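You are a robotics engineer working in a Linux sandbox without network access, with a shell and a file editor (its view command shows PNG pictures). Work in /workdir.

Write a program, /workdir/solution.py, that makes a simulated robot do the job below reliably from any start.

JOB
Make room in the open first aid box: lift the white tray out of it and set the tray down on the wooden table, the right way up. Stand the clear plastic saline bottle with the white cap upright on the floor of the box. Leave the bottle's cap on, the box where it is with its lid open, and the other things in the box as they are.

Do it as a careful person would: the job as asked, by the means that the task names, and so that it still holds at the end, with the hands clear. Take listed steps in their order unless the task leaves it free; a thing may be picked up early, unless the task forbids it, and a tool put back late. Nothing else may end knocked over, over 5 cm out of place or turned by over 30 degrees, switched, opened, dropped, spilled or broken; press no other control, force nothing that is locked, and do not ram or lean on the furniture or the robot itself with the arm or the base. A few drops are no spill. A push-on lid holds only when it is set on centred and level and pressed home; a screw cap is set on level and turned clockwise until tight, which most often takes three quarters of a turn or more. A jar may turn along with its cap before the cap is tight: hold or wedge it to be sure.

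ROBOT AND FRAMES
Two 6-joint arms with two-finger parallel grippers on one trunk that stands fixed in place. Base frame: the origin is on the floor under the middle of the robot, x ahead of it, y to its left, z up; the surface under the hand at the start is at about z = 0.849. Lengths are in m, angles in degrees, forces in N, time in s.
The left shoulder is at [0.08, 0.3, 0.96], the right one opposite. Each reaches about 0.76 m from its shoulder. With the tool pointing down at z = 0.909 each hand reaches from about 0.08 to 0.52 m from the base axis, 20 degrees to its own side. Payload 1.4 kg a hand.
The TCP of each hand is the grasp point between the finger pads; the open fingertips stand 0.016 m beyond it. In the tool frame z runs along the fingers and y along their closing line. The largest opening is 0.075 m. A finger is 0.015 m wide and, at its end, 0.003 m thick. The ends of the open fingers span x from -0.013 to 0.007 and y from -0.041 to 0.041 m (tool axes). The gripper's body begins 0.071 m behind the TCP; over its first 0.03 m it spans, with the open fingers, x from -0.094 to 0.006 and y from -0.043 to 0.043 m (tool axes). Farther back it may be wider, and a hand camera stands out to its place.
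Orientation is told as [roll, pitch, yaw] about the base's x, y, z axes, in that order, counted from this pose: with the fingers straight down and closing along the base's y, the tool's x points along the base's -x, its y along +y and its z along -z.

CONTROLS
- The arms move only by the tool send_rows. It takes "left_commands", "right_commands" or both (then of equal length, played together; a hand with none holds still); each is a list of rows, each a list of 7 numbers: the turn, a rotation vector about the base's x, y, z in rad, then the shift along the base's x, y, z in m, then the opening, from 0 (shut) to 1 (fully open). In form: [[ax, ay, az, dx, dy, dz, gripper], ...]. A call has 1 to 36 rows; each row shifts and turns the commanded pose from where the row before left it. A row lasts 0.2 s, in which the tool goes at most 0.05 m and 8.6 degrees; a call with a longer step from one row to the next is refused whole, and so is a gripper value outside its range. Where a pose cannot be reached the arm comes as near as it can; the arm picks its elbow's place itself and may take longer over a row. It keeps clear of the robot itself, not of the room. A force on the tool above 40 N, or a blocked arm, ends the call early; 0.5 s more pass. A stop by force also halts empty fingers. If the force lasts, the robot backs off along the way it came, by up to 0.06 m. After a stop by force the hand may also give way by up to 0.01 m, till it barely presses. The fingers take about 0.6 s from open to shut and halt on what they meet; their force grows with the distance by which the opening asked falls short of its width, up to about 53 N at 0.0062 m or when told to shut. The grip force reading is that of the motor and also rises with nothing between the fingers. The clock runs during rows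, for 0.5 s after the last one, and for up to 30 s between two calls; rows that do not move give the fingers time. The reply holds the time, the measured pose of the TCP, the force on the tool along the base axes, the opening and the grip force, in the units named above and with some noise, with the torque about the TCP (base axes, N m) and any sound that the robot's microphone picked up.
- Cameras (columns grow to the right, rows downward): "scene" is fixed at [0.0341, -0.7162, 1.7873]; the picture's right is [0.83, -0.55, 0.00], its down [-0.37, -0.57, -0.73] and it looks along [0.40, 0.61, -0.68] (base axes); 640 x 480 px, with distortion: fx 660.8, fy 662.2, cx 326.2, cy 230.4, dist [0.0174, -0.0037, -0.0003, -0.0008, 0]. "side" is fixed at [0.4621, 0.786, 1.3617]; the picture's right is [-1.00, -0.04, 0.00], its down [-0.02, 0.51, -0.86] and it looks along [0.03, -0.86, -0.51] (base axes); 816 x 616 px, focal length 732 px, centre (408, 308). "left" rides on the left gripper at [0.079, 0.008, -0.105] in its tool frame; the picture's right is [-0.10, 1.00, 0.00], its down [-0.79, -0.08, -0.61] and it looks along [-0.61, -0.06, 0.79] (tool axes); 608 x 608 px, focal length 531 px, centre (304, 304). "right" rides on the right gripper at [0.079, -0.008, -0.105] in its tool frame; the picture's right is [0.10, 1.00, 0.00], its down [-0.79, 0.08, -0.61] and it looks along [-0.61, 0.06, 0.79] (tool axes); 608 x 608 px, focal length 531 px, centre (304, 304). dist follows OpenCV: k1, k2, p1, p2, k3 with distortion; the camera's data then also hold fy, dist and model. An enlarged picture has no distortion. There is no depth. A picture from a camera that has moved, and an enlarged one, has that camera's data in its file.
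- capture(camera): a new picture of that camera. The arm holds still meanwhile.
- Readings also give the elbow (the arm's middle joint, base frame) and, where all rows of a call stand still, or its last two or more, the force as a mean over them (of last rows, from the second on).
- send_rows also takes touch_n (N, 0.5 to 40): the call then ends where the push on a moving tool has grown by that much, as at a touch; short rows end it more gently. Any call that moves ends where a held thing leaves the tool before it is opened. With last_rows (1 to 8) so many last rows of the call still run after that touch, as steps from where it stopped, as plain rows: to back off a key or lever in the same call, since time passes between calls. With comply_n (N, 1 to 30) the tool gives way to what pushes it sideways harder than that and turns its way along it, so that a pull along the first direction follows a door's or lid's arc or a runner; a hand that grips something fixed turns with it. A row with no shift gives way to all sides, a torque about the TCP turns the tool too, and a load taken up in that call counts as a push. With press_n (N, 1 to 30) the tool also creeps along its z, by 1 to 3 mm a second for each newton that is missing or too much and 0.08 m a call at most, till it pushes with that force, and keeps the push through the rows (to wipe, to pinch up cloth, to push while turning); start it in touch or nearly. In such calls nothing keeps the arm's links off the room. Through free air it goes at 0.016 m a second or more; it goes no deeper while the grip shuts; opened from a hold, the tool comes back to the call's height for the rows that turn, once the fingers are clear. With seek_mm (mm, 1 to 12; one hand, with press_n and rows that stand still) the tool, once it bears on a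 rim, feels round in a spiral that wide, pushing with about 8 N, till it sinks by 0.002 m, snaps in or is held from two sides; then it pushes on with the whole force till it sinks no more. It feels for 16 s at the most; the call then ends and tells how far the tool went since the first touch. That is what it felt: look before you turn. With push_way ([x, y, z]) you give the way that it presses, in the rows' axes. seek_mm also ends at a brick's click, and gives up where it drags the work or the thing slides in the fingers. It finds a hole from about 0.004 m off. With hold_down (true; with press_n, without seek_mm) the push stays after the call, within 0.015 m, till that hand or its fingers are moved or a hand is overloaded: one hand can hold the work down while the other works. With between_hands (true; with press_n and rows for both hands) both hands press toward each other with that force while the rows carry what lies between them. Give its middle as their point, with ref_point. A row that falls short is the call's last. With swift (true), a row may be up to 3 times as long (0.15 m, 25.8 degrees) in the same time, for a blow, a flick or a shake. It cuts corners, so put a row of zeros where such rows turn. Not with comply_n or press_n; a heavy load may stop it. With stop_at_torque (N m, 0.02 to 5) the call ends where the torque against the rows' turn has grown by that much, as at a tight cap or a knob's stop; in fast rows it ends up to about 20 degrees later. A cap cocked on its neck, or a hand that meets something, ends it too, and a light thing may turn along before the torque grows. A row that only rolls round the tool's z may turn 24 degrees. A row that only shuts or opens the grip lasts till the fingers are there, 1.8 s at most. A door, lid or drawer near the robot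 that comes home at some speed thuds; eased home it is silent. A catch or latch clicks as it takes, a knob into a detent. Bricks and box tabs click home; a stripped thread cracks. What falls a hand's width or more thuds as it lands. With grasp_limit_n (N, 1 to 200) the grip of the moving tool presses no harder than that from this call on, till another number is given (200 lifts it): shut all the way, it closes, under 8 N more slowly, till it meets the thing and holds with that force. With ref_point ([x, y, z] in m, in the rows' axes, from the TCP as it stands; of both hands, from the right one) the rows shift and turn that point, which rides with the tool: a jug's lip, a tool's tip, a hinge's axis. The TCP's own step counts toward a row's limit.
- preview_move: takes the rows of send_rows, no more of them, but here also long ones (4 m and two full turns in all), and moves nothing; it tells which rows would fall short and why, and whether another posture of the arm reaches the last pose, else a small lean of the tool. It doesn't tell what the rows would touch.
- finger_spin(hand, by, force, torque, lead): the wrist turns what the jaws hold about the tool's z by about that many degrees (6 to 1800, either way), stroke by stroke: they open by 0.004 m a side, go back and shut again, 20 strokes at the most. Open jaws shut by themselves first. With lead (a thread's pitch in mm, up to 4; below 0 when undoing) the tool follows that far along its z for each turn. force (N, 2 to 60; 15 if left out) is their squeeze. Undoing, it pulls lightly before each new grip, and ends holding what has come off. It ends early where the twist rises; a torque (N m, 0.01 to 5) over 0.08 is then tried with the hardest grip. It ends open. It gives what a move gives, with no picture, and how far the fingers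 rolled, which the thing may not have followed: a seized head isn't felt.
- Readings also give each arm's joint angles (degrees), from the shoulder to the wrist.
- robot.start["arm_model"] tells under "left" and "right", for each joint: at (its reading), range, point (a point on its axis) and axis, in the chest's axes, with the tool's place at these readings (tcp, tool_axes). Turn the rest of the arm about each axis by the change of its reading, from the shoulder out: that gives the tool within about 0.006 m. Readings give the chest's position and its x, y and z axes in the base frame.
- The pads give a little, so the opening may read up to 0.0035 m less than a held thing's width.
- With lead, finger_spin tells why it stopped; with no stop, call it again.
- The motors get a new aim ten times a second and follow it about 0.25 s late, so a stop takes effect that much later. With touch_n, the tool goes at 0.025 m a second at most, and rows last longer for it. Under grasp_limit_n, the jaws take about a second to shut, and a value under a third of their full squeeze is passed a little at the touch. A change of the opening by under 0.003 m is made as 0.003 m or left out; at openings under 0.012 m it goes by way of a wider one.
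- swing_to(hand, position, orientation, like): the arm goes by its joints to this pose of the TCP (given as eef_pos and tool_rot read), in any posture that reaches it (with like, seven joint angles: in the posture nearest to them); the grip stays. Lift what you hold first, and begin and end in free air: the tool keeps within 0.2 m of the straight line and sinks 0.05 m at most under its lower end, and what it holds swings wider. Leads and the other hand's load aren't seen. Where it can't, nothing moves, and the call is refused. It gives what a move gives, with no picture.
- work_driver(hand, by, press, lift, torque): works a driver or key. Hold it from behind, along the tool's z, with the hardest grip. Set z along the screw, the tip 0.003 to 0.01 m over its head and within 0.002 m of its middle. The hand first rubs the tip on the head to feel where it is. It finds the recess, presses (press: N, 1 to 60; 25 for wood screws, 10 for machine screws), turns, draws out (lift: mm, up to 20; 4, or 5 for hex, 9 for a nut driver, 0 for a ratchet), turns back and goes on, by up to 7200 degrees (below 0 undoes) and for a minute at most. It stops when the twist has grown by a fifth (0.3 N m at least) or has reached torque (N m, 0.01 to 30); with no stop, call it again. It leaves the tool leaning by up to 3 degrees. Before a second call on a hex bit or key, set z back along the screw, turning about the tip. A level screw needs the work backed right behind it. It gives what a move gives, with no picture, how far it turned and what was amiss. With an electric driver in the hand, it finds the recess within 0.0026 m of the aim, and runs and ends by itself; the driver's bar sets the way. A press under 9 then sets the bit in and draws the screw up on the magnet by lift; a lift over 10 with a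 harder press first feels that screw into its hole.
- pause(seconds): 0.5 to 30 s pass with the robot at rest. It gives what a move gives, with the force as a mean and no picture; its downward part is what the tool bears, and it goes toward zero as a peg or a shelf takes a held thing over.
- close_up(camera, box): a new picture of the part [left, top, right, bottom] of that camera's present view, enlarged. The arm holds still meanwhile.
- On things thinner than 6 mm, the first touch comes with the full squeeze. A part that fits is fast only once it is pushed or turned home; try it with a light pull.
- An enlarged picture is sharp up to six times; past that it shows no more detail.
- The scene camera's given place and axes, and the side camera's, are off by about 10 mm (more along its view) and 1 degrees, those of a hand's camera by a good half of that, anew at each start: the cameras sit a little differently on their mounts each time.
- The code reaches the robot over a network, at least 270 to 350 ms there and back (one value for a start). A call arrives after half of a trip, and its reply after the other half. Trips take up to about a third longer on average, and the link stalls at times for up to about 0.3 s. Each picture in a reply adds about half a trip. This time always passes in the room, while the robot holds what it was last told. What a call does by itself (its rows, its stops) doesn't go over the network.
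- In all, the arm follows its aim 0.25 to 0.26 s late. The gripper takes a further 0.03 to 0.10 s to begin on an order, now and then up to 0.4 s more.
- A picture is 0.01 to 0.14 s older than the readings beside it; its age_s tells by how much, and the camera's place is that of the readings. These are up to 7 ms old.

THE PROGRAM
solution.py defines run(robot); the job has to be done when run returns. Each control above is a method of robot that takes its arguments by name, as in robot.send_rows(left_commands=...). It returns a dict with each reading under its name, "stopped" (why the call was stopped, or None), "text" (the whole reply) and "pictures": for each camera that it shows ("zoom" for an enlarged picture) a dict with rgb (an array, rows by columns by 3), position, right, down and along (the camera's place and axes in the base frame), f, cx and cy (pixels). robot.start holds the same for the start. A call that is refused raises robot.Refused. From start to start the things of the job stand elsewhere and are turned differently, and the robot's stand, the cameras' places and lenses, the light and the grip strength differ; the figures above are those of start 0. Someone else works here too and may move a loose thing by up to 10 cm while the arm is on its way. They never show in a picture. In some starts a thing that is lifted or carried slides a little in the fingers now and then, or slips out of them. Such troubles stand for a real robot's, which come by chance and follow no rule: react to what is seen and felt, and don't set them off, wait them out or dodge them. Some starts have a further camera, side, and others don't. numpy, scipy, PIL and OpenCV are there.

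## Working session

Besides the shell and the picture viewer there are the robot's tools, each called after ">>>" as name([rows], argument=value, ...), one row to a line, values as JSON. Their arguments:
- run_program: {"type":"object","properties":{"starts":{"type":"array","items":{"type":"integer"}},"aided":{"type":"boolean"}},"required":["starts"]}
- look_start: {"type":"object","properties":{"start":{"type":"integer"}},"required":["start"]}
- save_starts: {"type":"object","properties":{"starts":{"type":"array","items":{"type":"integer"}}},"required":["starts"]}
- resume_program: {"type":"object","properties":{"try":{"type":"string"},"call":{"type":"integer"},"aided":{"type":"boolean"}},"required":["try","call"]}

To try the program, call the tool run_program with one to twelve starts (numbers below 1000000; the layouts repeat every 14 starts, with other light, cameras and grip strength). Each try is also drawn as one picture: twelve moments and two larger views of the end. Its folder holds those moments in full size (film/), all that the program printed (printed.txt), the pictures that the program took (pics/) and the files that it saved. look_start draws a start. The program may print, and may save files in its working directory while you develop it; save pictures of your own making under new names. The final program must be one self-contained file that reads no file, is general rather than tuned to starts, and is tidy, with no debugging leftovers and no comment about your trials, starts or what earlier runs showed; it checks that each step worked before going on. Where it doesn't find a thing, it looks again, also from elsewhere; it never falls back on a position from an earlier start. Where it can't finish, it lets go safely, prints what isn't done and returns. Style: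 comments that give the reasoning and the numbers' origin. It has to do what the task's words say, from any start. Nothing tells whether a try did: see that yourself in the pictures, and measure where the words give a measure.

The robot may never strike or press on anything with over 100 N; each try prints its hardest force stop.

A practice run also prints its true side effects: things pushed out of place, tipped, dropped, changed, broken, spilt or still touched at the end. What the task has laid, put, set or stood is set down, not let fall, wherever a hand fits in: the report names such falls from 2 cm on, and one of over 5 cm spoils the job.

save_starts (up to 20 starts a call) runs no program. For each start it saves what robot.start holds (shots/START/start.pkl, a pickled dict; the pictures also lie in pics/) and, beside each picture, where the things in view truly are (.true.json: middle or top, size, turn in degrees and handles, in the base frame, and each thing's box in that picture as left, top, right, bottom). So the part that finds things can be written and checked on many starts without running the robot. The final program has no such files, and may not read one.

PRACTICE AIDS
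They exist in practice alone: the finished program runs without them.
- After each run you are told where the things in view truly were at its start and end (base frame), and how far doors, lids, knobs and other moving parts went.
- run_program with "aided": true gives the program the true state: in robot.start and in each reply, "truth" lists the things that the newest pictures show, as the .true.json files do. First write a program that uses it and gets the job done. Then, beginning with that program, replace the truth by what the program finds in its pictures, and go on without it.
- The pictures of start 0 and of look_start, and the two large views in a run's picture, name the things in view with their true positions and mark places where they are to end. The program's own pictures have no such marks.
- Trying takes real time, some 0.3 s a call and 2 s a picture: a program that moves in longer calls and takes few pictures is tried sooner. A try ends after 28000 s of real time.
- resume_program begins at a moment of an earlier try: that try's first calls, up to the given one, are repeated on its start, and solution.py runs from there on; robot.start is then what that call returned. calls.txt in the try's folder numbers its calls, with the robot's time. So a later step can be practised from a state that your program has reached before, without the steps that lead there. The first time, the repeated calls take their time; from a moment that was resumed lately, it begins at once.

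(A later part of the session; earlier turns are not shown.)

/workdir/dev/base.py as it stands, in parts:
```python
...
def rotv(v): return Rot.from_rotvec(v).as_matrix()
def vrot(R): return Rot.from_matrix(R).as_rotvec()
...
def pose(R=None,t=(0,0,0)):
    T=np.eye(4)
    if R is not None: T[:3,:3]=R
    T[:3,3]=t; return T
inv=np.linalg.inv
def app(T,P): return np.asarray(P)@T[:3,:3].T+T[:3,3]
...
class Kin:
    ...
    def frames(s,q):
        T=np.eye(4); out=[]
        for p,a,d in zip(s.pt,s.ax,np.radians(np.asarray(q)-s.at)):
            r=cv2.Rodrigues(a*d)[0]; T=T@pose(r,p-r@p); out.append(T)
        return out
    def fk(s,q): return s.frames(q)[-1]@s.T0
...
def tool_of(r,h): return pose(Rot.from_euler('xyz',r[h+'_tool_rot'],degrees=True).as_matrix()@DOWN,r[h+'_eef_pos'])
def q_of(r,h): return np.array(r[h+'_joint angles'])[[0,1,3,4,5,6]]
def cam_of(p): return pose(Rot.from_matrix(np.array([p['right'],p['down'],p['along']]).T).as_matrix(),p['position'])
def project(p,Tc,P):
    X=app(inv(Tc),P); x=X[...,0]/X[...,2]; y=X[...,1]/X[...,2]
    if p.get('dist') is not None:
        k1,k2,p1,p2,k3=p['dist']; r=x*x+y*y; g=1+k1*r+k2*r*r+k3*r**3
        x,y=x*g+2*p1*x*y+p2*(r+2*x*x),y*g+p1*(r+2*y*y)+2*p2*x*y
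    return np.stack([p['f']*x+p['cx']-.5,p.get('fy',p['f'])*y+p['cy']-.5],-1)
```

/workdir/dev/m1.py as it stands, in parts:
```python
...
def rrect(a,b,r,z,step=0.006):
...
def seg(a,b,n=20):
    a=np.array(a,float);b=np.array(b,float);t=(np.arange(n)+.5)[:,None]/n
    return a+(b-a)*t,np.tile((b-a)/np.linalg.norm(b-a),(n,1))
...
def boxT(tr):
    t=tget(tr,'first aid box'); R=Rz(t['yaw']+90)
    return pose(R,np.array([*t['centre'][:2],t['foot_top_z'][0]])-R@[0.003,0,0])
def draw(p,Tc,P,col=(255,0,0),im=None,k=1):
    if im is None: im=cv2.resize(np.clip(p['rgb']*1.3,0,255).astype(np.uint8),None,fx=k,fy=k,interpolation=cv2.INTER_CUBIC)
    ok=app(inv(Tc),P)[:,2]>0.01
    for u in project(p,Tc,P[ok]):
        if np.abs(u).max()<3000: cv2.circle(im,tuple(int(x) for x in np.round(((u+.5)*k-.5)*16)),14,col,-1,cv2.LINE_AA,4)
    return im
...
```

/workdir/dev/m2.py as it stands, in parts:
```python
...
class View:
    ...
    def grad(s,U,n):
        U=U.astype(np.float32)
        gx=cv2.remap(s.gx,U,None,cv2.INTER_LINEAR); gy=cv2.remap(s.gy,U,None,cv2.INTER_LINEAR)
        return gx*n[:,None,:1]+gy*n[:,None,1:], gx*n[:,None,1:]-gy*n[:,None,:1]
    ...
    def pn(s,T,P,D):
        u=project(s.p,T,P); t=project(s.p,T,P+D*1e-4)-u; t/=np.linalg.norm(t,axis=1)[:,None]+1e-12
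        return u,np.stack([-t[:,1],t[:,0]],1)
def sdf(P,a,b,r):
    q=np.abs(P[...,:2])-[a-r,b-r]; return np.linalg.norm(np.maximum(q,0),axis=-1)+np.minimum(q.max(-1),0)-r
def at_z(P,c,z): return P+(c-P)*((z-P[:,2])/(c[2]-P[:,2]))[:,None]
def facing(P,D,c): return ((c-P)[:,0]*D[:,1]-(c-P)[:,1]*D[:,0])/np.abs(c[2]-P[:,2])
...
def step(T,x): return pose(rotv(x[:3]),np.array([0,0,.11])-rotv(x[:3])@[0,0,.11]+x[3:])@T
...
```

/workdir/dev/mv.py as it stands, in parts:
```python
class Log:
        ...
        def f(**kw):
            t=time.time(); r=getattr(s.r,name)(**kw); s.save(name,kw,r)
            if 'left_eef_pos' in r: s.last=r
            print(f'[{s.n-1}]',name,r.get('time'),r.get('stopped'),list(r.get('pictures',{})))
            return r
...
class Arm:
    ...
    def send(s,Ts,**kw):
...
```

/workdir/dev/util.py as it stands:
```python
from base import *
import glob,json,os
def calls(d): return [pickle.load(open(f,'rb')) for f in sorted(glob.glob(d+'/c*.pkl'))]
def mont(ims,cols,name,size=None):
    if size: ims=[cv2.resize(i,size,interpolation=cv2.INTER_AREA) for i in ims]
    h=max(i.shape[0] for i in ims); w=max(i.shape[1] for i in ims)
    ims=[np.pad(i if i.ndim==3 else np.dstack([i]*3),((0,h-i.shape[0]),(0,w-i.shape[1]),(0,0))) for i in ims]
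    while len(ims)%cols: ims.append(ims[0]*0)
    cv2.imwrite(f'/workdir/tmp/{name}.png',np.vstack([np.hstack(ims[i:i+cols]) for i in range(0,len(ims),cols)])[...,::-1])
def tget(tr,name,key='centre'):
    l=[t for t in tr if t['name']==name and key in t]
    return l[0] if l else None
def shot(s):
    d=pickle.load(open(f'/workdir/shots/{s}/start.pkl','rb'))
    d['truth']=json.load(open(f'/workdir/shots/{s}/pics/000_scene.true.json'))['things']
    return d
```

View /workdir/tmp/a.png

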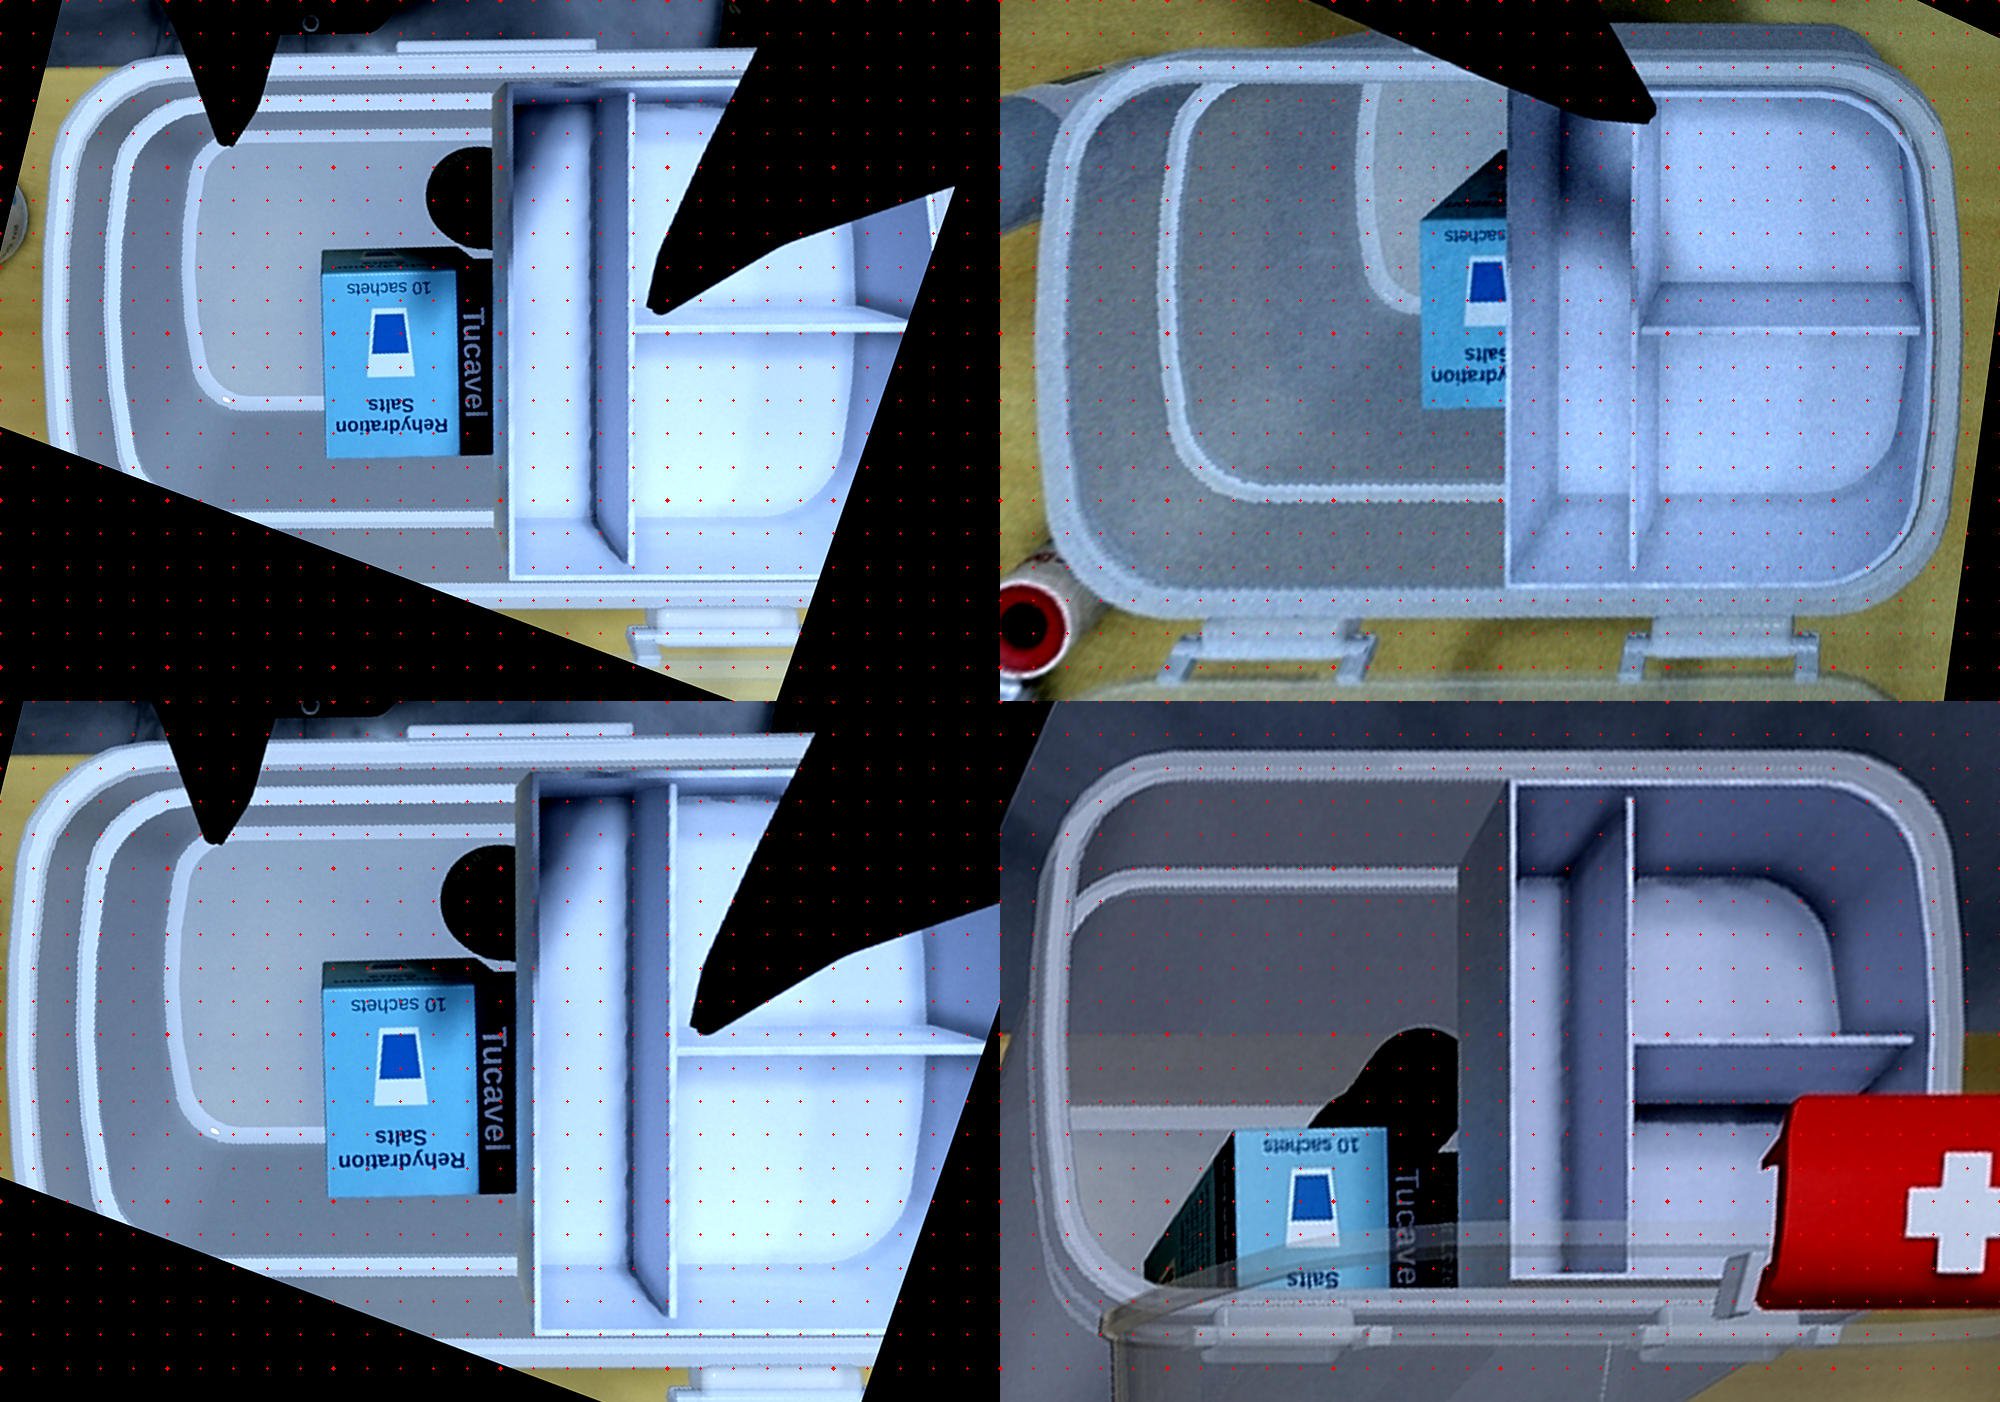

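```bash
cd /workdir/dev; cat > m5.py <<'E'
from m2 import *
class V2(View):
    def strength(s,U,n,k):
        g,h=s.grad(U,n); k=k[:,None]
        a=np.where(k==0,np.linalg.norm(g,axis=2)-1.5*np.linalg.norm(h,axis=2),np.where(k==2,-g[...,1]-1.5*np.abs(h[...,1]),-k*g[...,0]-1.5*np.abs(h[...,0])))
        g=np.maximum(a,0); return g/(g+0.03)
PAR={k:v/1000 for k,v in dict(ri=76,rr=32,rz=122,fo=84.5,fr=41,fz=116,ro=83,roz=123,li=70.5,lo=74.5,lr=27,lz=91,bo=65,br=26,bz=1,ty=2.2,dy=39.8,dz=118.6,ta=73.8,tr=32,L=53,tb=129,Lb=54.5,bow=35,w=.8,tz=122.5,fi=58,fir=20,fiz=3,fo2=62,foz=6,tfa=70,tfb=125,tfr=28,tfz=94,tyb=2,tzb=92,Ll=54,Lf=54).items()}
def ring(a,b,r,z,bow):
    P,D=rrect(a,b,r,z); Q=P+D*1e-5
    for X in (P,Q): X[:,1]*=1-bow*(X[:,0]/a)**2
    return P,(Q-P)/1e-5
def parts(c,p):
    L={}
    def rg(a,r,z,l=None): return ring(a,a+(l or p['L']),r,z,p['bow'])
    def inside(P):
        Q=at_z(P,c,.123); return (sdf(Q,.0755,.1275,.036)<-.003)&(Q[:,1]<0)&(at_z(P,c,.092)[:,1]<0)
    P,D=rg(p['ri'],p['rr'],p['rz']); L['rimin']=(P,D,P[:,1]<-.004,-1)
    P,D=rg(p['fo'],p['fr'],p['fz']); L['flange']=(P,D,(facing(P,D,c)<0.1)&(facing(P,D,c)>-.2)&~((P[:,0]>0)&(np.abs(P[:,1])<.1)&(np.abs(P[:,1])>.035))&~((P[:,0]<0)&(np.abs(P[:,1])<.035)),0)
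    P,D=rg(p['ro'],p['fr']+p['ro']-p['fo'],p['roz']); L['rimout']=(P,D,(facing(P,D,c)<-.4)&~((P[:,0]>0)&(np.abs(P[:,1])<.1)&(np.abs(P[:,1])>.035)),0)
    for k,s in (('li',-1),('lo',1)):
        P,D=rg(p[k],p['lr']+p[k]-p['li'],p['lz'],p['Ll']); L[k]=(P,D,inside(P),s)
    P,D=rg(p['fi'],p['fir'],p['fiz'],p['Lf']); L['fi']=(P,D,inside(P)&(at_z(P,c,.07)[:,1]<-.056)&(P[:,1]<-.056),-1)
    P,D=rg(p['fo2'],p['fir']+p['fo2']-p['fi'],p['foz'],p['Lf']); L['fo']=(P,D,inside(P)&(at_z(P,c,.07)[:,1]<-.056)&(P[:,1]<-.056),1)
    P,D=rg(p['bo'],p['br'],p['bz'],p['Lb']); L['bot']=(P,D,(sdf(at_z(P,c,.11),.0845,.1375,.042)>.003)&(facing(P,D,c)>.15),2)
    for s in (1,-1):
        w=s*p['w']
        P,D=ring(p['ta']+w,p['tb']+w,p['tr']+w,p['tz'],p['bow']); L[f'tray{s}']=(P,D,P[:,1]>.004,s)
        for k,(P,D) in dict(tw=seg([-.072,p['ty']-w,p['tz']],[.072,p['ty']-w,p['tz']],30),d1=seg([-.07,p['dy']-w,p['dz']],[.07,p['dy']-w,p['dz']],30),d2=seg([w,.042,p['dz']],[w,.124,p['dz']],24)).items(): L[k+str(s)]=(P,D,np.ones(len(P),bool),s)
    P,D=seg([-.068,p['tyb'],p['tzb']],[.068,p['tyb'],p['tzb']],30); L['tbot']=(P,D,(c[1]<-.03)&(sdf(at_z(P,c,.123),.0755,.1275,.036)<-.003),0)
    return L
def flat(c,p=PAR):
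    L=parts(c,p).values(); return [np.concatenate([l[i] for l in L]) for i in range(3)]+[np.concatenate([np.full(len(l[0]),l[3]) for l in L])]
def targets(v,T,P,D,k,sig):
    u,n=v.pn(T,P,D); s=np.arange(-int(2.5*sig+2),int(2.5*sig+2)+.1,.5)
    G=v.strength(u[:,None]+s[None,:,None]*n[:,None],n,k)
    w=G**2*np.exp(-s*s/2/sig**2); W=w.sum(1)
    return u,n,(w@s)/(W+1e-9),W/(W+.3)
def refine(v,T,sigs,p=PAR):
    for sig in sigs:
        P,D,m,k=flat(T[:3,3],p); P=P[m];D=D[m];k=k[m]
        for it in range(3):
            u,n,e,W=targets(v,T,P,D,k,sig)
            J=np.stack([((project(v.p,step(T,x*1e-5),P)-u)*n).sum(1)/1e-5 for x in np.eye(6)],1)
            x=np.linalg.solve((J.T*W)@J+np.diag([1e4]*3+[1e5]*3),(J.T*W)@e*1.3); T=step(T,x)
    u,n=v.pn(T,P,D); return T,v.strength(u[:,None]+np.array([-.7,0,.7])[None,:,None]*n[:,None],n,k).max(1).sum()
if __name__=='__main__':
  F,_=pickle.load(open('fit5b.pkl','rb'))
  V=[V2(p,c in('left','right')) for p,T,c,l in F]; Ts=[f[1] for f in F]
  par=dict(PAR); keys=[k for k in par if k not in('bz','fo','L')]
  def bundle(idx,sigs):
    for sig in sigs:
        H=np.eye(len(keys))*3e6; b=np.zeros(len(keys)); st=[]
        for i in idx:
            v,T=V[i],Ts[i]; P,D,m,kk=flat(T[:3,3],par); u,n,e,W=targets(v,T,P[m],D[m],kk[m],sig)
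            J=np.stack([((project(v.p,step(T,x*1e-5),P[m])-u)*n).sum(1)/1e-5 for x in np.eye(6)],1)
            K=np.stack([((project(v.p,T,DP[k][m]+P[m])-u)*n).sum(1)/1e-5 for k in keys],1)
            A=inv((J.T*W)@J+np.diag([1e3]*3+[1e4]*3)); X=(J.T*W)@K; g=(J.T*W)@e
            H+=(K.T*W)@K-X.T@A@X; b+=(K.T*W)@e-X.T@A@g; st.append((A,X,g))
        d=np.linalg.solve(H,b)
        for k,x in zip(keys,d): par[k]+=x
        for i,(A,X,g) in zip(idx,st): Ts[i]=step(Ts[i],A@(g-X@d))
  c=np.array([0,0,1.]); DP={k:flat(c,{**par,k:par[k]+1e-5})[0]-flat(c,par)[0] for k in keys}
  bundle([i for i in range(len(V)) if i!=20],[4]*6+[3]*8+[2]*10+[1.3]*10)
  C=calls('../runs/002_start5'); B=boxT(C[0][2]['truth']); rng=np.random.default_rng(0)
  for i,v in enumerate(V):
    R=[refine(v,step(Ts[i],rng.normal(size=6)*[.03,.03,.03,.004,.004,.006]*(j>0)),(8,5,3,2,1.5,1),par) for j in range(8)]
    Ts[i],s=max(R,key=lambda x:x[1]);E=B@Ts[i]@inv(v.T)
    print([int(x[1]) for x in R],np.degrees(vrot(E[:3,:3])).round(1),(((B@Ts[i])[:3,3]-v.T[:3,3])*1000).round(1))
  bundle(range(len(V)),[2]*5+[1.3]*15+[1]*15)
  print({k:float(round(v*1000,1)) for k,v in par.items()})
  pickle.dump(([(f[0],T,f[2],f[3]) for f,T in zip(F,Ts)],par),open('fit5c.pkl','wb'))
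  ims=[]
  for i in (12,19):
    P,D,m,k=flat(Ts[i][:3,3],par); ims.append(draw(V[i].p,Ts[i],P[m],k=1.3))
  mont(ims,2,'a')
E
time python3 m5.py
```

```text
[305, 305, 305, 305, 305, 305, 305, 150] [0.  0.7 0.7] [ 5.3  7.1 -3.7]
[259, 259, 259, 259, 259, 259, 259, 259] [0.1 0.  0. ] [ 5.6 -5.6 -5.7]
[294, 294, 294, 294, 294, 294, 294, 294] [ 2.4 -0.1  0.7] [ 6.2 -3.  -7.1]
[304, 304, 304, 304, 304, 304, 304, 304] [2.3 0.2 0.5] [ 5.2 -3.7 -7.4]
[265, 265, 265, 265, 265, 265, 265, 265] [2.1 0.8 0.7] [ 5.1 -4.2 -7.3]
[258, 258, 258, 258, 258, 258, 258, 258] [1.3 1.4 0.4] [  8.8  -6.6 -11.8]
[272, 272, 272, 272, 272, 272, 272, 272] [1.5 1.2 0.7] [  9.5  -4.9 -11.8]
[276, 276, 276, 276, 276, 276, 276, 276] [ 2.2 -0.   0.3] [  9.9   0.  -13.3]
[242, 242, 242, 242, 242, 242, 242, 242] [0.9 1.5 0.1] [  9.4  -6.8 -12.4]
[258, 220, 258, 258, 258, 258, 258, 142] [1.8 0.4 0.5] [ 10.3  -0.9 -13.8]
[291, 291, 291, 291, 291, 291, 291, 291] [0.4 1.8 0.5] [ 12.9  -7.2 -10.7]
[258, 258, 258, 258, 258, 258, 258, 258] [1.6 0.9 0.7] [ 10.1  -2.  -14.1]
[293, 293, 293, 293, 293, 293, 293, 293] [-1.8 -0.  -1.4] [  2.2  -0.9 -11.8]
[310, 310, 310, 310, 310, 310, 310, 310] [-1.4  1.9 -1.4] [ -0.6   3.6 -11.1]
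[296, 296, 296, 296, 296, 296, 296, 296] [-0.9  2.8 -0.8] [ 0.2  5.1 -6.5]
[312, 312, 312, 312, 312, 312, 312, 312] [-0.4  2.1 -1.5] [-0.   5.8 -7.8]
[310, 310, 310, 310, 310, 310, 310, 310] [-1.1  2.3 -1.6] [ 7.6  7.8 -5.8]
[260, 260, 260, 260, 260, 260, 260, 260] [-1.  -0.  -1.5] [  8.7   0.2 -11.9]
[279, 279, 279, 279, 279, 279, 279, 279] [-1.4  0.2 -1.6] [  9.   -0.  -14.5]
[301, 301, 301, 301, 301, 301, 301, 301] [-1.5  2.  -1.4] [ 10.2   6.3 -12.3]
[269, 269, 269, 269, 269, 269, 269, 269] [-1.5  1.8 -1.7] [  8.3   7.3 -13. ]
[324, 324, 324, 324, 324, 324, 324, 324] [-0.8  1.2 -1.9] [ 12.5   3.2 -13.2]
{'ri': 75.5, 'rr': 26.9, 'rz': 119.9, 'fo': 84.5, 'fr': 34.0, 'fz': 113.0, 'ro': 83.0, 'roz': 121.7, 'li': 67.6, 'lo': 73.6, 'lr': 22.1, 'lz': 91.0, 'bo': 65.1, 'br': 22.1, 'bz': 1.0, 'ty': 2.8, 'dy': 39.4, 'dz': 118.1, 'ta': 72.9, 'tr': 26.4, 'L': 53.0, 'tb': 127.2, 'Lb': 54.1, 'bow': 64.8, 'w': 1.1, 'tz': 121.7, 'fi': 58.1, 'fir': 16.9, 'fiz': -0.7, 'fo2': 63.6, 'foz': 3.7, 'tfa': 70.0, 'tfb': 125.0, 'tfr': 28.0, 'tfz': 94.0, 'tyb': 4.1, 'tzb': 91.1, 'Ll': 53.3, 'Lf': 53.2}
real	0m28.591s
user	0m28.202s
sys	0m0.309s
```

View /workdir/tmp/a.png

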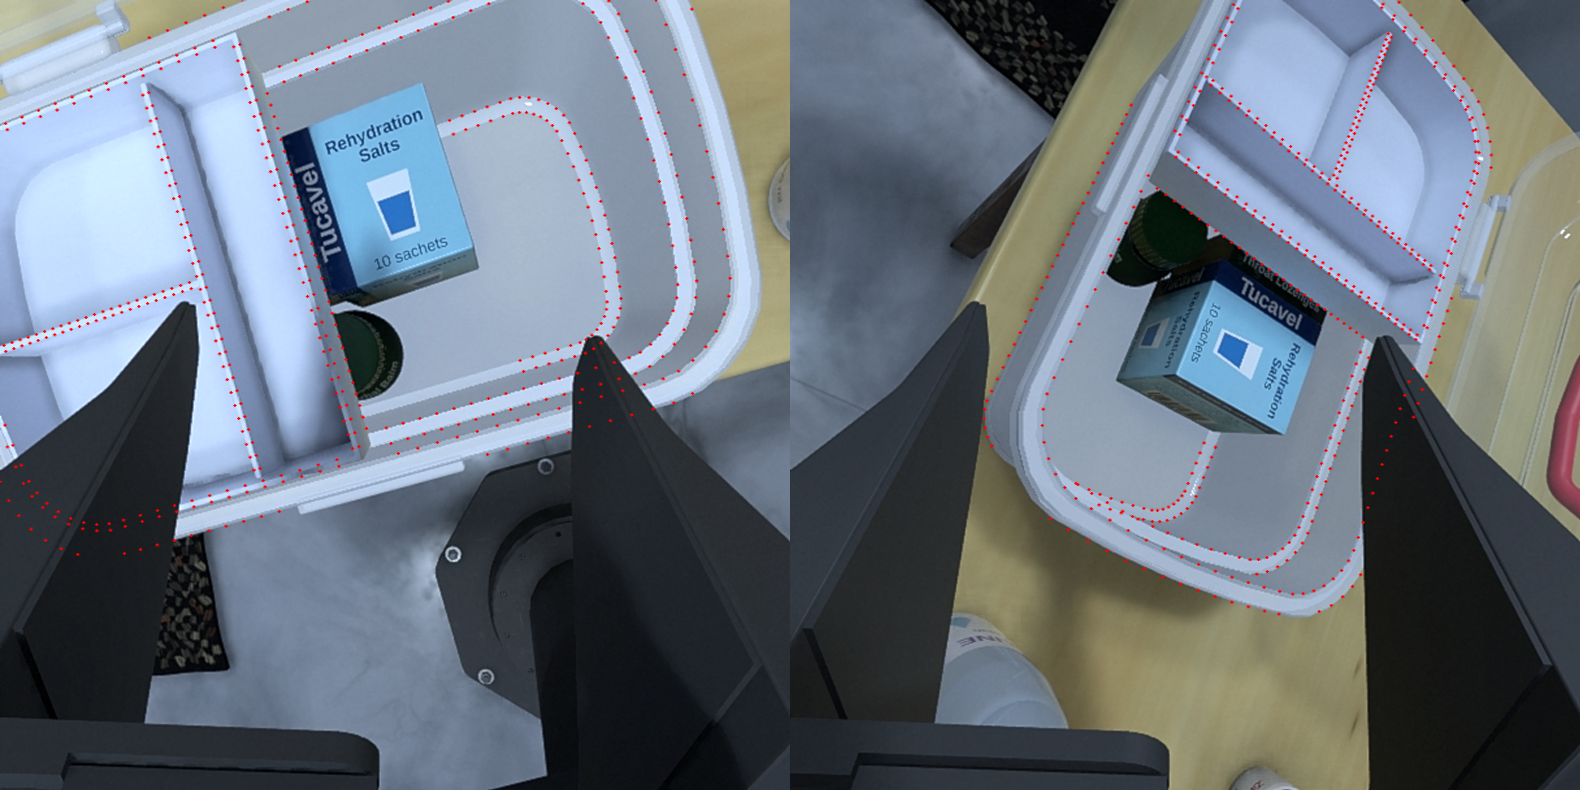

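```bash
cd /workdir/dev; cat > k1.py <<'E'
from m5 import *
from scipy.optimize import least_squares
F,par=pickle.load(open('fit5c.pkl','rb'))
C=calls('../runs/002_start5'); st=C[0][2]; B=boxT(st['truth'])@pose(None,[0,0,.001])
def tw(x): return pose(rotv(x[:3]),x[3:6])
def torque(K,q):
    Fs=K.frames(q); pts=[app(Fs[i],K.pt[i]) for i in range(6)]; ax=[Fs[i][:3,:3]@K.ax[i] for i in range(6)]
    T=Fs[-1]@K.T0
    ms=[(1,(pts[1]+pts[2])/2,1.4),(2,(pts[2]+pts[3])/2,1.0),(3,pts[4],.45),(4,pts[5],.4),(5,app(T,[-.04,0,-.09]),.7)]
    return np.array([sum(np.cross(p-pts[i],[0,0,-9.81*m])@ax[i] for j,p,m in ms if j>=i) for i in range(6)])
for h in ('left','right'):
    K=Kin(st,h); M=inv(tool_of(st,h))@cam_of(st['pictures'][h])
    D=[(q_of(l,h),B@T,cam_of(p),tool_of(l,h)) for p,T,c,l in F if c==h]
    print('reported cam vs fk',np.array([np.r_[np.degrees(vrot((e:=inv(K.fk(q)@M)@R)[:3,:3])),e[:3,3]*1e3] for q,T,R,t in D]).std(0))
    taus=[torque(K,d[0]) for d in D]
    for mode in (0,1):
        def res(x,pr=True):
            o=[]
            for (q,T,R,t),ta in zip(D,taus):
                e=inv(tw(x[18:24])@K.fk(q+x[:6]+mode*x[12:18]*ta)@M@tw(x[6:12]))@T
                o.append(np.r_[np.degrees(vrot(e[:3,:3]))/.15,e[:3,3]/.0007])
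            return np.r_[np.ravel(o),x[:6]/1.5,x[6:9]/.01,x[9:12]/.004,x[12:18]/[1,.2,.2,1,1,1],x[18:24]/[.001,.001,.005,.0005,.0005,.0005]] if pr else np.array(o)*[.15,.15,.15,.7,.7,.7]
        r=least_squares(res,np.zeros(24)); x=r.x
        print(h,mode,r.cost,'off',x[:6].round(2),'mount',np.degrees(x[6:9]).round(2),(x[9:12]*1e3).round(1),'sag',x[12:18].round(3))
        print(res(x,False).round(2) if mode else res(x,False).std(0))
    print(np.array(taus).round(1))
E
python3 k1.py
```

```text
reported cam vs fk [0.0883 0.0502 0.0376 0.281  0.1865 0.2614]
left 0 31.07549976317025 off [-0.18  0.32  0.27  1.14  1.67  0.07] mount [ 0.26 -0.28 -0.16] [-1.1 -1.9  9. ] sag [-0.  0. -0.  0. -0.  0.]
[0.2107 0.124  0.1555 0.6513 0.32   0.3796]
left 1 23.89036655049157 off [-0.1   0.21 -0.25  1.04  1.66  0.05] mount [ 0.05 -0.3  -0.17] [-1.3 -1.8  9.3] sag [-0.     0.011  0.102  0.165 -0.863  0.057]
[[ 0.12  0.   -0.22  1.   -0.5   0.02]
 [-0.01 -0.01  0.06 -0.92  0.27  0.11]
 [-0.09 -0.05  0.06  0.   -0.15  0.29]
 [-0.04  0.07  0.02 -0.51 -0.06 -0.12]
 [-0.24  0.02  0.03  0.52  0.08 -0.02]
 [-0.04  0.18  0.11 -0.32 -0.22  0.01]
 [ 0.16 -0.13  0.23 -0.29 -0.16  0.26]
 [ 0.08 -0.25  0.12  0.85 -0.2  -0.93]
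 [ 0.19  0.08 -0.19 -0.27  0.3   1.01]
 [-0.14  0.06 -0.23 -0.1   0.59 -0.35]]
[[ 0.   7.1  5.6  0.8 -0.4  0. ]
 [ 0.   3.7  5.1  0.9 -0.3  0. ]
 [ 0.   3.   5.8  1.3 -0.1  0. ]
 [ 0.   5.9  5.9  1.   0.3 -0. ]
 [ 0.   3.4  5.7  1.1  0.3 -0. ]
 [ 0.   6.   5.3  0.8 -0.1 -0. ]
 [ 0.   4.3  5.8  0.8  0.5 -0. ]
 [ 0.   4.5  5.9  1.2  0.  -0. ]
 [ 0.   3.7  6.2  1.1  0.4 -0. ]
 [ 0.   5.4  5.2  1.1  0.1 -0. ]]
reported cam vs fk [0.0738 0.0463 0.0382 0.185  0.1902 0.1897]
right 0 55.28315143545975 off [-0.32  0.11  0.33  1.24  1.48  1.09] mount [-0.28  0.21  0.38] [-0.4 -1.7  8.4] sag [-0.  0. -0. -0. -0.  0.]
[0.1524 0.1671 0.1253 1.3081 1.1124 0.5809]
right 1 47.13274454447051 off [-0.24 -0.3  -0.81  1.15  1.59  1.16] mount [-0.3   0.24  0.41] [-0.3 -1.9  8.3] sag [-0.     0.049  0.215  0.074 -0.29   0.259]
[[ 0.04 -0.03 -0.04  0.74 -0.2   0.75]
 [-0.06 -0.08 -0.14 -0.33  1.14 -0.15]
 [ 0.01  0.16  0.19 -1.89  0.67 -0.81]
 [ 0.06 -0.17  0.17  1.49  0.29  0.16]
 [-0.2  -0.16  0.12  0.62  1.1  -0.25]
 [-0.18 -0.03  0.06 -0.91 -1.99  0.39]
 [ 0.01  0.14 -0.09 -0.76 -1.12  0.51]
 [ 0.19 -0.15 -0.18  1.94  0.75  0.28]
 [-0.14  0.14  0.11  0.25 -0.97 -0.93]
 [ 0.24  0.19 -0.17 -1.16  0.29  0.31]]
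[[ 0.   9.4  5.6  0.7 -0.3  0. ]
 [ 0.   6.8  5.5  1.1  0.1  0. ]
 [ 0.   4.8  5.9  1.   0.3  0. ]
 [ 0.   2.2  4.9  1.1  0.1  0. ]
 [ 0.   6.2  5.7  0.7  0.5 -0. ]
 [ 0.   6.9  5.8  1.1 -0.1 -0. ]
 [ 0.   5.8  5.9  1.1  0.  -0. ]
 [ 0.   6.5  5.9  0.9  0.4 -0. ]
 [ 0.   8.   5.6  0.8  0.4 -0. ]
 [ 0.   2.4  6.5  1.6  0.1 -0. ]]
```

```bash
cd /workdir; cat > dev/e2.py <<'E'

def run(robot):
    robot=Log(robot)
    arms=[Arm(robot,h) for h in ('left','right')]
    for cam in ('scene','side'):
      for a in arms:
        p=robot.start['pictures'][cam]
        c=app(a.cmd,[-0.01,0,-0.08]); u=project(p,cam_of(p),c); w=p['f']*0.13/np.linalg.norm(c-p['position'])
        H,W=p['rgb'].shape[:2]
        try: r=robot.close_up(camera=cam,box=[int(max(0,u[0]-w)),int(max(0,u[1]-w)),int(min(W,u[0]+w)),int(min(H,u[1]+w))])
        except robot.Refused as e: print(e)
    for a in arms:
        for g in (1,.75,.5,.25,0.05,0):
            a.g=g; a.send([a.cmd]*4); robot.capture(camera=a.h)
E
cat dev/base.py dev/mv.py dev/e2.py > solution.py
```

```text
(no output)
```

>>> run_program(starts=[0,5], aided=true)

```text
start 0: the program ran to its end; ended at 30 s after 28 calls; force stops 0; side effects: none; picture: runs/003_start0/film.png
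truly, at the start (base frame, m): white tray middle [0.567, 0.308, 0.957], turned -87.0 degrees; wooden table top [0.73, -0.15, 0.849], turned -87.0 degrees; clear saline bottle middle [0.564, -0.026, 0.918], turned -137.0 degrees; first aid box top [0.57, 0.243, 0.852], turned -87.0 degrees; green balm jar middle [0.536, 0.256, 0.877], turned -67.0 degrees; balm jar lid middle [0.536, 0.256, 0.899], turned -67.0 degrees; first aid box middle [0.573, 0.243, 0.912], turned -87.0 degrees; dark green carton middle [0.597, 0.266, 0.883], turned -86.0 degrees; white tape cover middle [0.644, -0.135, 0.863], turned -67.0 degrees; tape spool middle [0.644, -0.135, 0.863], turned -67.0 degrees; light blue carton middle [0.595, 0.222, 0.885], turned -86.0 degrees; gauze packet middle [0.727, -0.249, 0.854]; clear saline bottle cap middle [0.564, -0.026, 0.982], turned -137.0 degrees; bandage roll middle [0.739, -0.156, 0.862]; short bandage roll middle [0.783, -0.121, 0.862]; white tape cover middle [0.776, -0.08, 0.863], turned -137.0 degrees
truly, at the end (base frame, m): white tray middle [0.567, 0.308, 0.957], turned -87.0 degrees; wooden table top [0.73, -0.15, 0.849], turned -87.0 degrees; clear saline bottle middle [0.564, -0.026, 0.918], turned -137.0 degrees; first aid box top [0.57, 0.243, 0.852], turned -87.0 degrees; green balm jar middle [0.536, 0.256, 0.877], turned -67.0 degrees; balm jar lid middle [0.536, 0.256, 0.899], turned -67.0 degrees; first aid box middle [0.573, 0.243, 0.912], turned -87.0 degrees; dark green carton middle [0.597, 0.266, 0.883], turned -86.0 degrees; white tape cover middle [0.644, -0.135, 0.863], turned -67.0 degrees; tape spool middle [0.644, -0.135, 0.863], turned -67.0 degrees; light blue carton middle [0.595, 0.222, 0.885], turned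 -86.0 degrees; gauze packet middle [0.727, -0.249, 0.854]; clear saline bottle cap middle [0.564, -0.026, 0.982], turned -137.0 degrees; bandage roll middle [0.739, -0.156, 0.862]; short bandage roll middle [0.783, -0.121, 0.862]; white tape cover middle [0.776, -0.08, 0.863], turned -137.0 degrees
[1] close_up None None ['zoom']
[2] close_up None None ['zoom']
[3] close_up None None ['zoom']
[4] close_up None None ['zoom']
[5] send_rows 3.6 None []
   off [ 0.  -0.1  0.1] [0. 0. 0.] q [  0.1   7.9 118.2  53.5  90.3  -0.3] F [-0.3, -0.8, 0.1] 0.075 0.1
[6] capture None None ['left']
[7] send_rows 6.0 None []
   off [ 0.  -0.1  0.1] [0. 0. 0.] q [  0.1   7.9 118.2  53.5  90.3  -0.3] F [0.4, 0.3, -0.7] 0.056 0.1
[8] capture None None ['left']
[9] send_rows 8.4 None []
   off [ 0.  -0.2  0.1] [0. 0. 0.] q [  0.1   7.9 118.2  53.5  90.3  -0.3] F [0.0, -0.6, 0.9] 0.0381 0.0
[10] capture None None ['left']
[11] send_rows 10.8 None []
   off [ 0.  -0.2  0.1] [0. 0. 0.] q [  0.1   7.9 118.2  53.5  90.3  -0.3] F [0.2, -0.4, -0.2] 0.019 0.1
[12] capture None None ['left']
[13] send_rows 13.2 None []
   off [ 0.  -0.2  0.1] [0. 0. 0.] q [  0.1   7.9 118.2  53.5  90.3  -0.3] F [-0.8, 0.5, -0.1] 0.004 0.2
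[14] capture None None ['left']
[15] send_rows 15.4 None []
   off [ 0.  -0.2  0.1] [0. 0. 0.] q [  0.1   7.9 118.2  53.5  90.3  -0.3] F [0.2, -1.0, -0.1] 0.0 41.0
[16] capture None None ['left']
[17] send_rows 17.5 None []
   off [ 0.  -0.2  0. ] [ 0.   0.  -0.1] q [-0.3 26.8 93.2 59.5 90.5 -0.3] F [-0.1, -0.3, -0.2] 0.075 0.0
[18] capture None None ['right']
[19] send_rows 19.9 None []
   off [ 0.  -0.3  0. ] [ 0.   0.  -0.1] q [-0.3 26.8 93.2 59.5 90.5 -0.3] F [-1.1, 0.4, -0.1] 0.056 0.1
[20] capture None None ['right']
[21] send_rows 22.4 None []
   off [ 0.  -0.4  0. ] [ 0.   0.  -0.1] q [-0.3 26.8 93.2 59.5 90.5 -0.3] F [0.2, -0.5, 0.9] 0.0381 0.0
[22] capture None None ['right']
[23] send_rows 24.7 None []
   off [ 0.  -0.4  0. ] [ 0.   0.  -0.1] q [-0.3 26.8 93.2 59.5 90.5 -0.3] F [0.7, -0.4, 0.2] 0.019 0.0
[24] capture None None ['right']
[25] send_rows 27.1 None []
   off [ 0.  -0.5  0. ] [ 0.   0.  -0.1] q [-0.3 26.8 93.2 59.5 90.5 -0.3] F [-0.2, -0.3, 0.3] 0.004 0.1
[26] capture None None ['right']
[27] send_rows 29.3 None []
   off [ 0.  -0.5  0. ] [ 0.   0.  -0.1] q [-0.3 26.8 93.2 59.5 90.5 -0.3] F [0.0, 0.3, 0.4] 0.0 41.0
[28] capture None None ['right']

start 5: the program ran to its end; ended at 31 s after 28 calls; force stops 0; side effects: none; picture: runs/003_start5/film.png
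truly, at the start (base frame, m): white tray middle [0.466, 0.105, 0.96], turned -93.0 degrees; wooden table top [0.712, -0.233, 0.853], turned -93.0 degrees; clear saline bottle middle [0.424, -0.17, 0.922], turned 157.0 degrees; clear saline bottle cap middle [0.424, -0.17, 0.986], turned 157.0 degrees; green balm jar middle [0.429, 0.057, 0.881], turned -73.0 degrees; balm jar lid middle [0.429, 0.057, 0.903], turned -73.0 degrees; white tape cover middle [0.628, -0.209, 0.867], turned -73.0 degrees; tape spool middle [0.628, -0.209, 0.866], turned -73.0 degrees; dark green carton middle [0.491, 0.06, 0.887], turned -92.0 degrees; first aid box middle [0.465, 0.04, 0.916], turned -93.0 degrees; light blue carton middle [0.485, 0.017, 0.889], turned -92.0 degrees; gauze packet middle [0.698, -0.33, 0.858]; bandage roll middle [0.721, -0.239, 0.865]; red carrying handle middle [0.618, 0.032, 1.018], turned to 0.0 degrees (shut 0.0, open 90.0); first aid box lid middle [0.617, 0.032, 1.045], turned to 115.0 degrees (shut 0.0, open 115.0); short bandage roll middle [0.768, -0.209, 0.866]
truly, at the end (base frame, m): white tray middle [0.466, 0.105, 0.96], turned -93.0 degrees; wooden table top [0.712, -0.233, 0.853], turned -93.0 degrees; clear saline bottle middle [0.424, -0.17, 0.922], turned 157.0 degrees; first aid box top [0.462, 0.041, 0.856], turned -93.0 degrees; clear saline bottle cap middle [0.424, -0.17, 0.986], turned 157.0 degrees; green balm jar middle [0.429, 0.057, 0.881], turned -73.0 degrees; balm jar lid middle [0.429, 0.057, 0.903], turned -73.0 degrees; white tape cover middle [0.628, -0.209, 0.867], turned -73.0 degrees; tape spool middle [0.628, -0.209, 0.866], turned -73.0 degrees; dark green carton middle [0.491, 0.06, 0.887], turned -92.0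 degrees; first aid box middle [0.465, 0.04, 0.916], turned -93.0 degrees; light blue carton middle [0.485, 0.017, 0.889], turned -92.0 degrees; gauze packet middle [0.698, -0.33, 0.858]; bandage roll middle [0.721, -0.239, 0.865]; red carrying handle middle [0.618, 0.032, 1.018], turned to 0.0 degrees (shut 0.0, open 90.0); first aid box lid middle [0.617, 0.032, 1.045], turned to 115.0 degrees (shut 0.0, open 115.0)
truly, parts that move: red carrying handle turns from 0 (shut) to 90 (open) degrees: 0 at the start, 0 to 0 on the way, 0 at the end; first aid box lid turns from 0 (shut) to 115 (open) degrees: 115 at the start, 115 to 115 on the way, 115 at the end
[1] close_up None None ['zoom']
[2] close_up None None ['zoom']
[3] close_up None None ['zoom']
[4] close_up None None ['zoom']
[5] send_rows 4.0 None []
   off [ 0.  -0.2  0. ] [0. 0. 0.] q [ 0.4 26.7 93.2 59.8 89.7 -0.3] F [-0.4, 0.7, 0.6] 0.075 0.1
[6] capture None None ['left']
[7] send_rows 6.5 None []
   off [ 0.  -0.3  0. ] [0. 0. 0.] q [ 0.4 26.7 93.2 59.8 89.7 -0.3] F [0.0, -0.2, 0.9] 0.0561 0.0
[8] capture None None ['left']
[9] send_rows 8.8 None []
   off [ 0.  -0.4  0. ] [0. 0. 0.] q [ 0.4 26.7 93.2 59.8 89.7 -0.3] F [-0.4, -0.3, 0.3] 0.0381 0.1
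[10] capture None None ['left']
[11] send_rows 11.4 None []
   off [ 0.  -0.4  0. ] [0. 0. 0.] q [ 0.4 26.7 93.2 59.8 89.7 -0.3] F [0.1, 0.4, -0.3] 0.0189 0.0
[12] capture None None ['left']
[13] send_rows 13.8 None []
   off [ 0.  -0.5  0. ] [0. 0. 0.] q [ 0.4 26.7 93.2 59.8 89.7 -0.3] F [-0.2, 0.2, 0.0] 0.004 0.1
[14] capture None None ['left']
[15] send_rows 16.1 None []
   off [ 0.  -0.5  0. ] [ 0.   0.  -0.1] q [ 0.4 26.7 93.2 59.8 89.7 -0.3] F [0.6, 0.7, 0.3] 0.0 41.6
[16] capture None None ['left']
[17] send_rows 18.3 None []
   off [0.1 0.2 0. ] [0. 0. 0.] q [ 0.3 26.8 93.3 59.8 90.3 -0.2] F [0.6, -0.8, 0.2] 0.075 0.1
[18] capture None None ['right']
[19] send_rows 20.8 None []
   off [0.1 0.4 0. ] [0.  0.  0.1] q [ 0.3 26.8 93.3 59.8 90.3 -0.2] F [0.7, -0.4, -0.6] 0.0561 0.1
[20] capture None None ['right']
[21] send_rows 23.1 None []
   off [0.1 0.5 0. ] [0.  0.  0.1] q [ 0.4 26.8 93.3 59.8 90.3 -0.2] F [-0.1, 1.4, 0.1] 0.0381 0.1
[22] capture None None ['right']
[23] send_rows 25.6 None []
   off [0.1 0.5 0. ] [0.  0.  0.1] q [ 0.4 26.8 93.3 59.8 90.3 -0.2] F [-0.4, -0.1, -0.6] 0.0189 0.2
[24] capture None None ['right']
[25] send_rows 28.1 None []
   off [0.1 0.5 0. ] [0.  0.  0.1] q [ 0.4 26.8 93.3 59.8 90.3 -0.2] F [0.5, -0.2, 0.6] 0.004 0.1
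[26] capture None None ['right']
[27] send_rows 30.2 None []
   off [0.1 0.8 0.1] [0.  0.  0.1] q [ 0.4 26.8 93.3 59.8 90.3 -0.2] F [-0.1, 0.3, -0.4] 0.0 41.6
[28] capture None None ['right']
```

>>> save_starts(starts=[14,15,16,17,18,19,20,21,22,23,24,25,26,27,28,29,30,31,32,33])

```text
shots/14: start.pkl, pics/000_scene.true.json, pics/000_right.true.json, pics/000_left.true.json, pics/000_side.true.json
shots/15: start.pkl, pics/000_scene.true.json, pics/000_right.true.json, pics/000_left.true.json, pics/000_side.true.json
shots/16: start.pkl, pics/000_scene.true.json, pics/000_right.true.json, pics/000_left.true.json, pics/000_side.true.json
shots/17: start.pkl, pics/000_scene.true.json, pics/000_right.true.json, pics/000_left.true.json, pics/000_side.true.json
shots/18: start.pkl, pics/000_scene.true.json, pics/000_right.true.json, pics/000_left.true.json, pics/000_side.true.json
shots/19: start.pkl, pics/000_scene.true.json, pics/000_right.true.json, pics/000_left.true.json, pics/000_side.true.json
shots/20: start.pkl, pics/000_scene.true.json, pics/000_right.true.json, pics/000_left.true.json, pics/000_side.true.json
shots/21: start.pkl, pics/000_scene.true.json, pics/000_right.true.json, pics/000_left.true.json, pics/000_side.true.json
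shots/22: start.pkl, pics/000_scene.true.json, pics/000_right.true.json, pics/000_left.true.json, pics/000_side.true.json
shots/23: start.pkl, pics/000_scene.true.json, pics/000_right.true.json, pics/000_left.true.json, pics/000_side.true.json
shots/24: start.pkl, pics/000_scene.true.json, pics/000_right.true.json, pics/000_left.true.json, pics/000_side.true.json
shots/25: start.pkl, pics/000_scene.true.json, pics/000_right.true.json, pics/000_left.true.json, pics/000_side.true.json
shots/26: start.pkl, pics/000_scene.true.json, pics/000_right.true.json, pics/000_left.true.json, pics/000_side.true.json
shots/27: start.pkl, pics/000_scene.true.json, pics/000_right.true.json, pics/000_left.true.json, pics/000_side.true.json
shots/28: start.pkl, pics/000_scene.true.json, pics/000_right.true.json, pics/000_left.true.json, pics/000_side.true.json
shots/29: start.pkl, pics/000_scene.true.json, pics/000_right.true.json, pics/000_left.true.json, pics/000_side.true.json
shots/30: start.pkl, pics/000_scene.true.json, pics/000_right.true.json, pics/000_left.true.json, pics/000_side.true.json
shots/31: start.pkl, pics/000_scene.true.json, pics/000_right.true.json, pics/000_left.true.json, pics/000_side.true.json
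shots/32: start.pkl, pics/000_scene.true.json, pics/000_right.true.json, pics/000_left.true.json, pics/000_side.true.json
shots/33: start.pkl, pics/000_scene.true.json, pics/000_right.true.json, pics/000_left.true.json, pics/000_side.true.json
```

```bash
cd /workdir/dev; python3 -c "
from m1 import *
C=calls('../runs/003_start0')
ps=[list(r['pictures'].values())[0] for n,k,r in C if n in('capture','close_up')]
g=lambda i:(255*(i/255.)**.5).astype(np.uint8)
ims=[g(p['rgb']) for p in ps]
T=tool_of(C[0][2],'left')
P=np.array([[x,0,z] for x in np.arange(-.14,.121,.02) for z in np.arange(-.24,.021,.02)])
draw(ps[2],cam_of(ps[2]),app(T,P),im=ims[2]); draw(ps[2],cam_of(ps[2]),app(T,[[0,0,0],[.079,.008,-.105]]),(0,255,0),im=ims[2])
mont([ims[i] for i in (2,1,6,9)],2,'a')
for s in range(34):
    d=shot(s); print(s,tget(d['truth'],'first aid box')['centre'],(tget(d['truth'],'clear saline bottle') or {}).get('centre'),d['pictures']['scene']['position'],'side' in d['pictures']) if s%14<2 else 0
"
```

```text
0 [0.573, 0.243, 0.912] [0.564, -0.026, 0.918] [ 0.0341 -0.7162  1.7873] True
1 [0.547, 0.004, 0.907] [0.353, -0.207, 0.913] [-0.0672  0.8064  2.2846] True
14 [0.573, 0.243, 0.914] [0.564, -0.026, 0.92] [0.0591 0.7727 1.8198] True
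15 [0.547, 0.004, 0.915] [0.353, -0.207, 0.921] [0.322  0.4835 1.6863] True
28 [0.573, 0.243, 0.916] [0.564, -0.026, 0.922] [0.2831 0.5743 1.6104] True
29 [0.547, 0.004, 0.907] [0.353, -0.207, 0.914] [ 0.8851 -0.2718  1.6236] True
```

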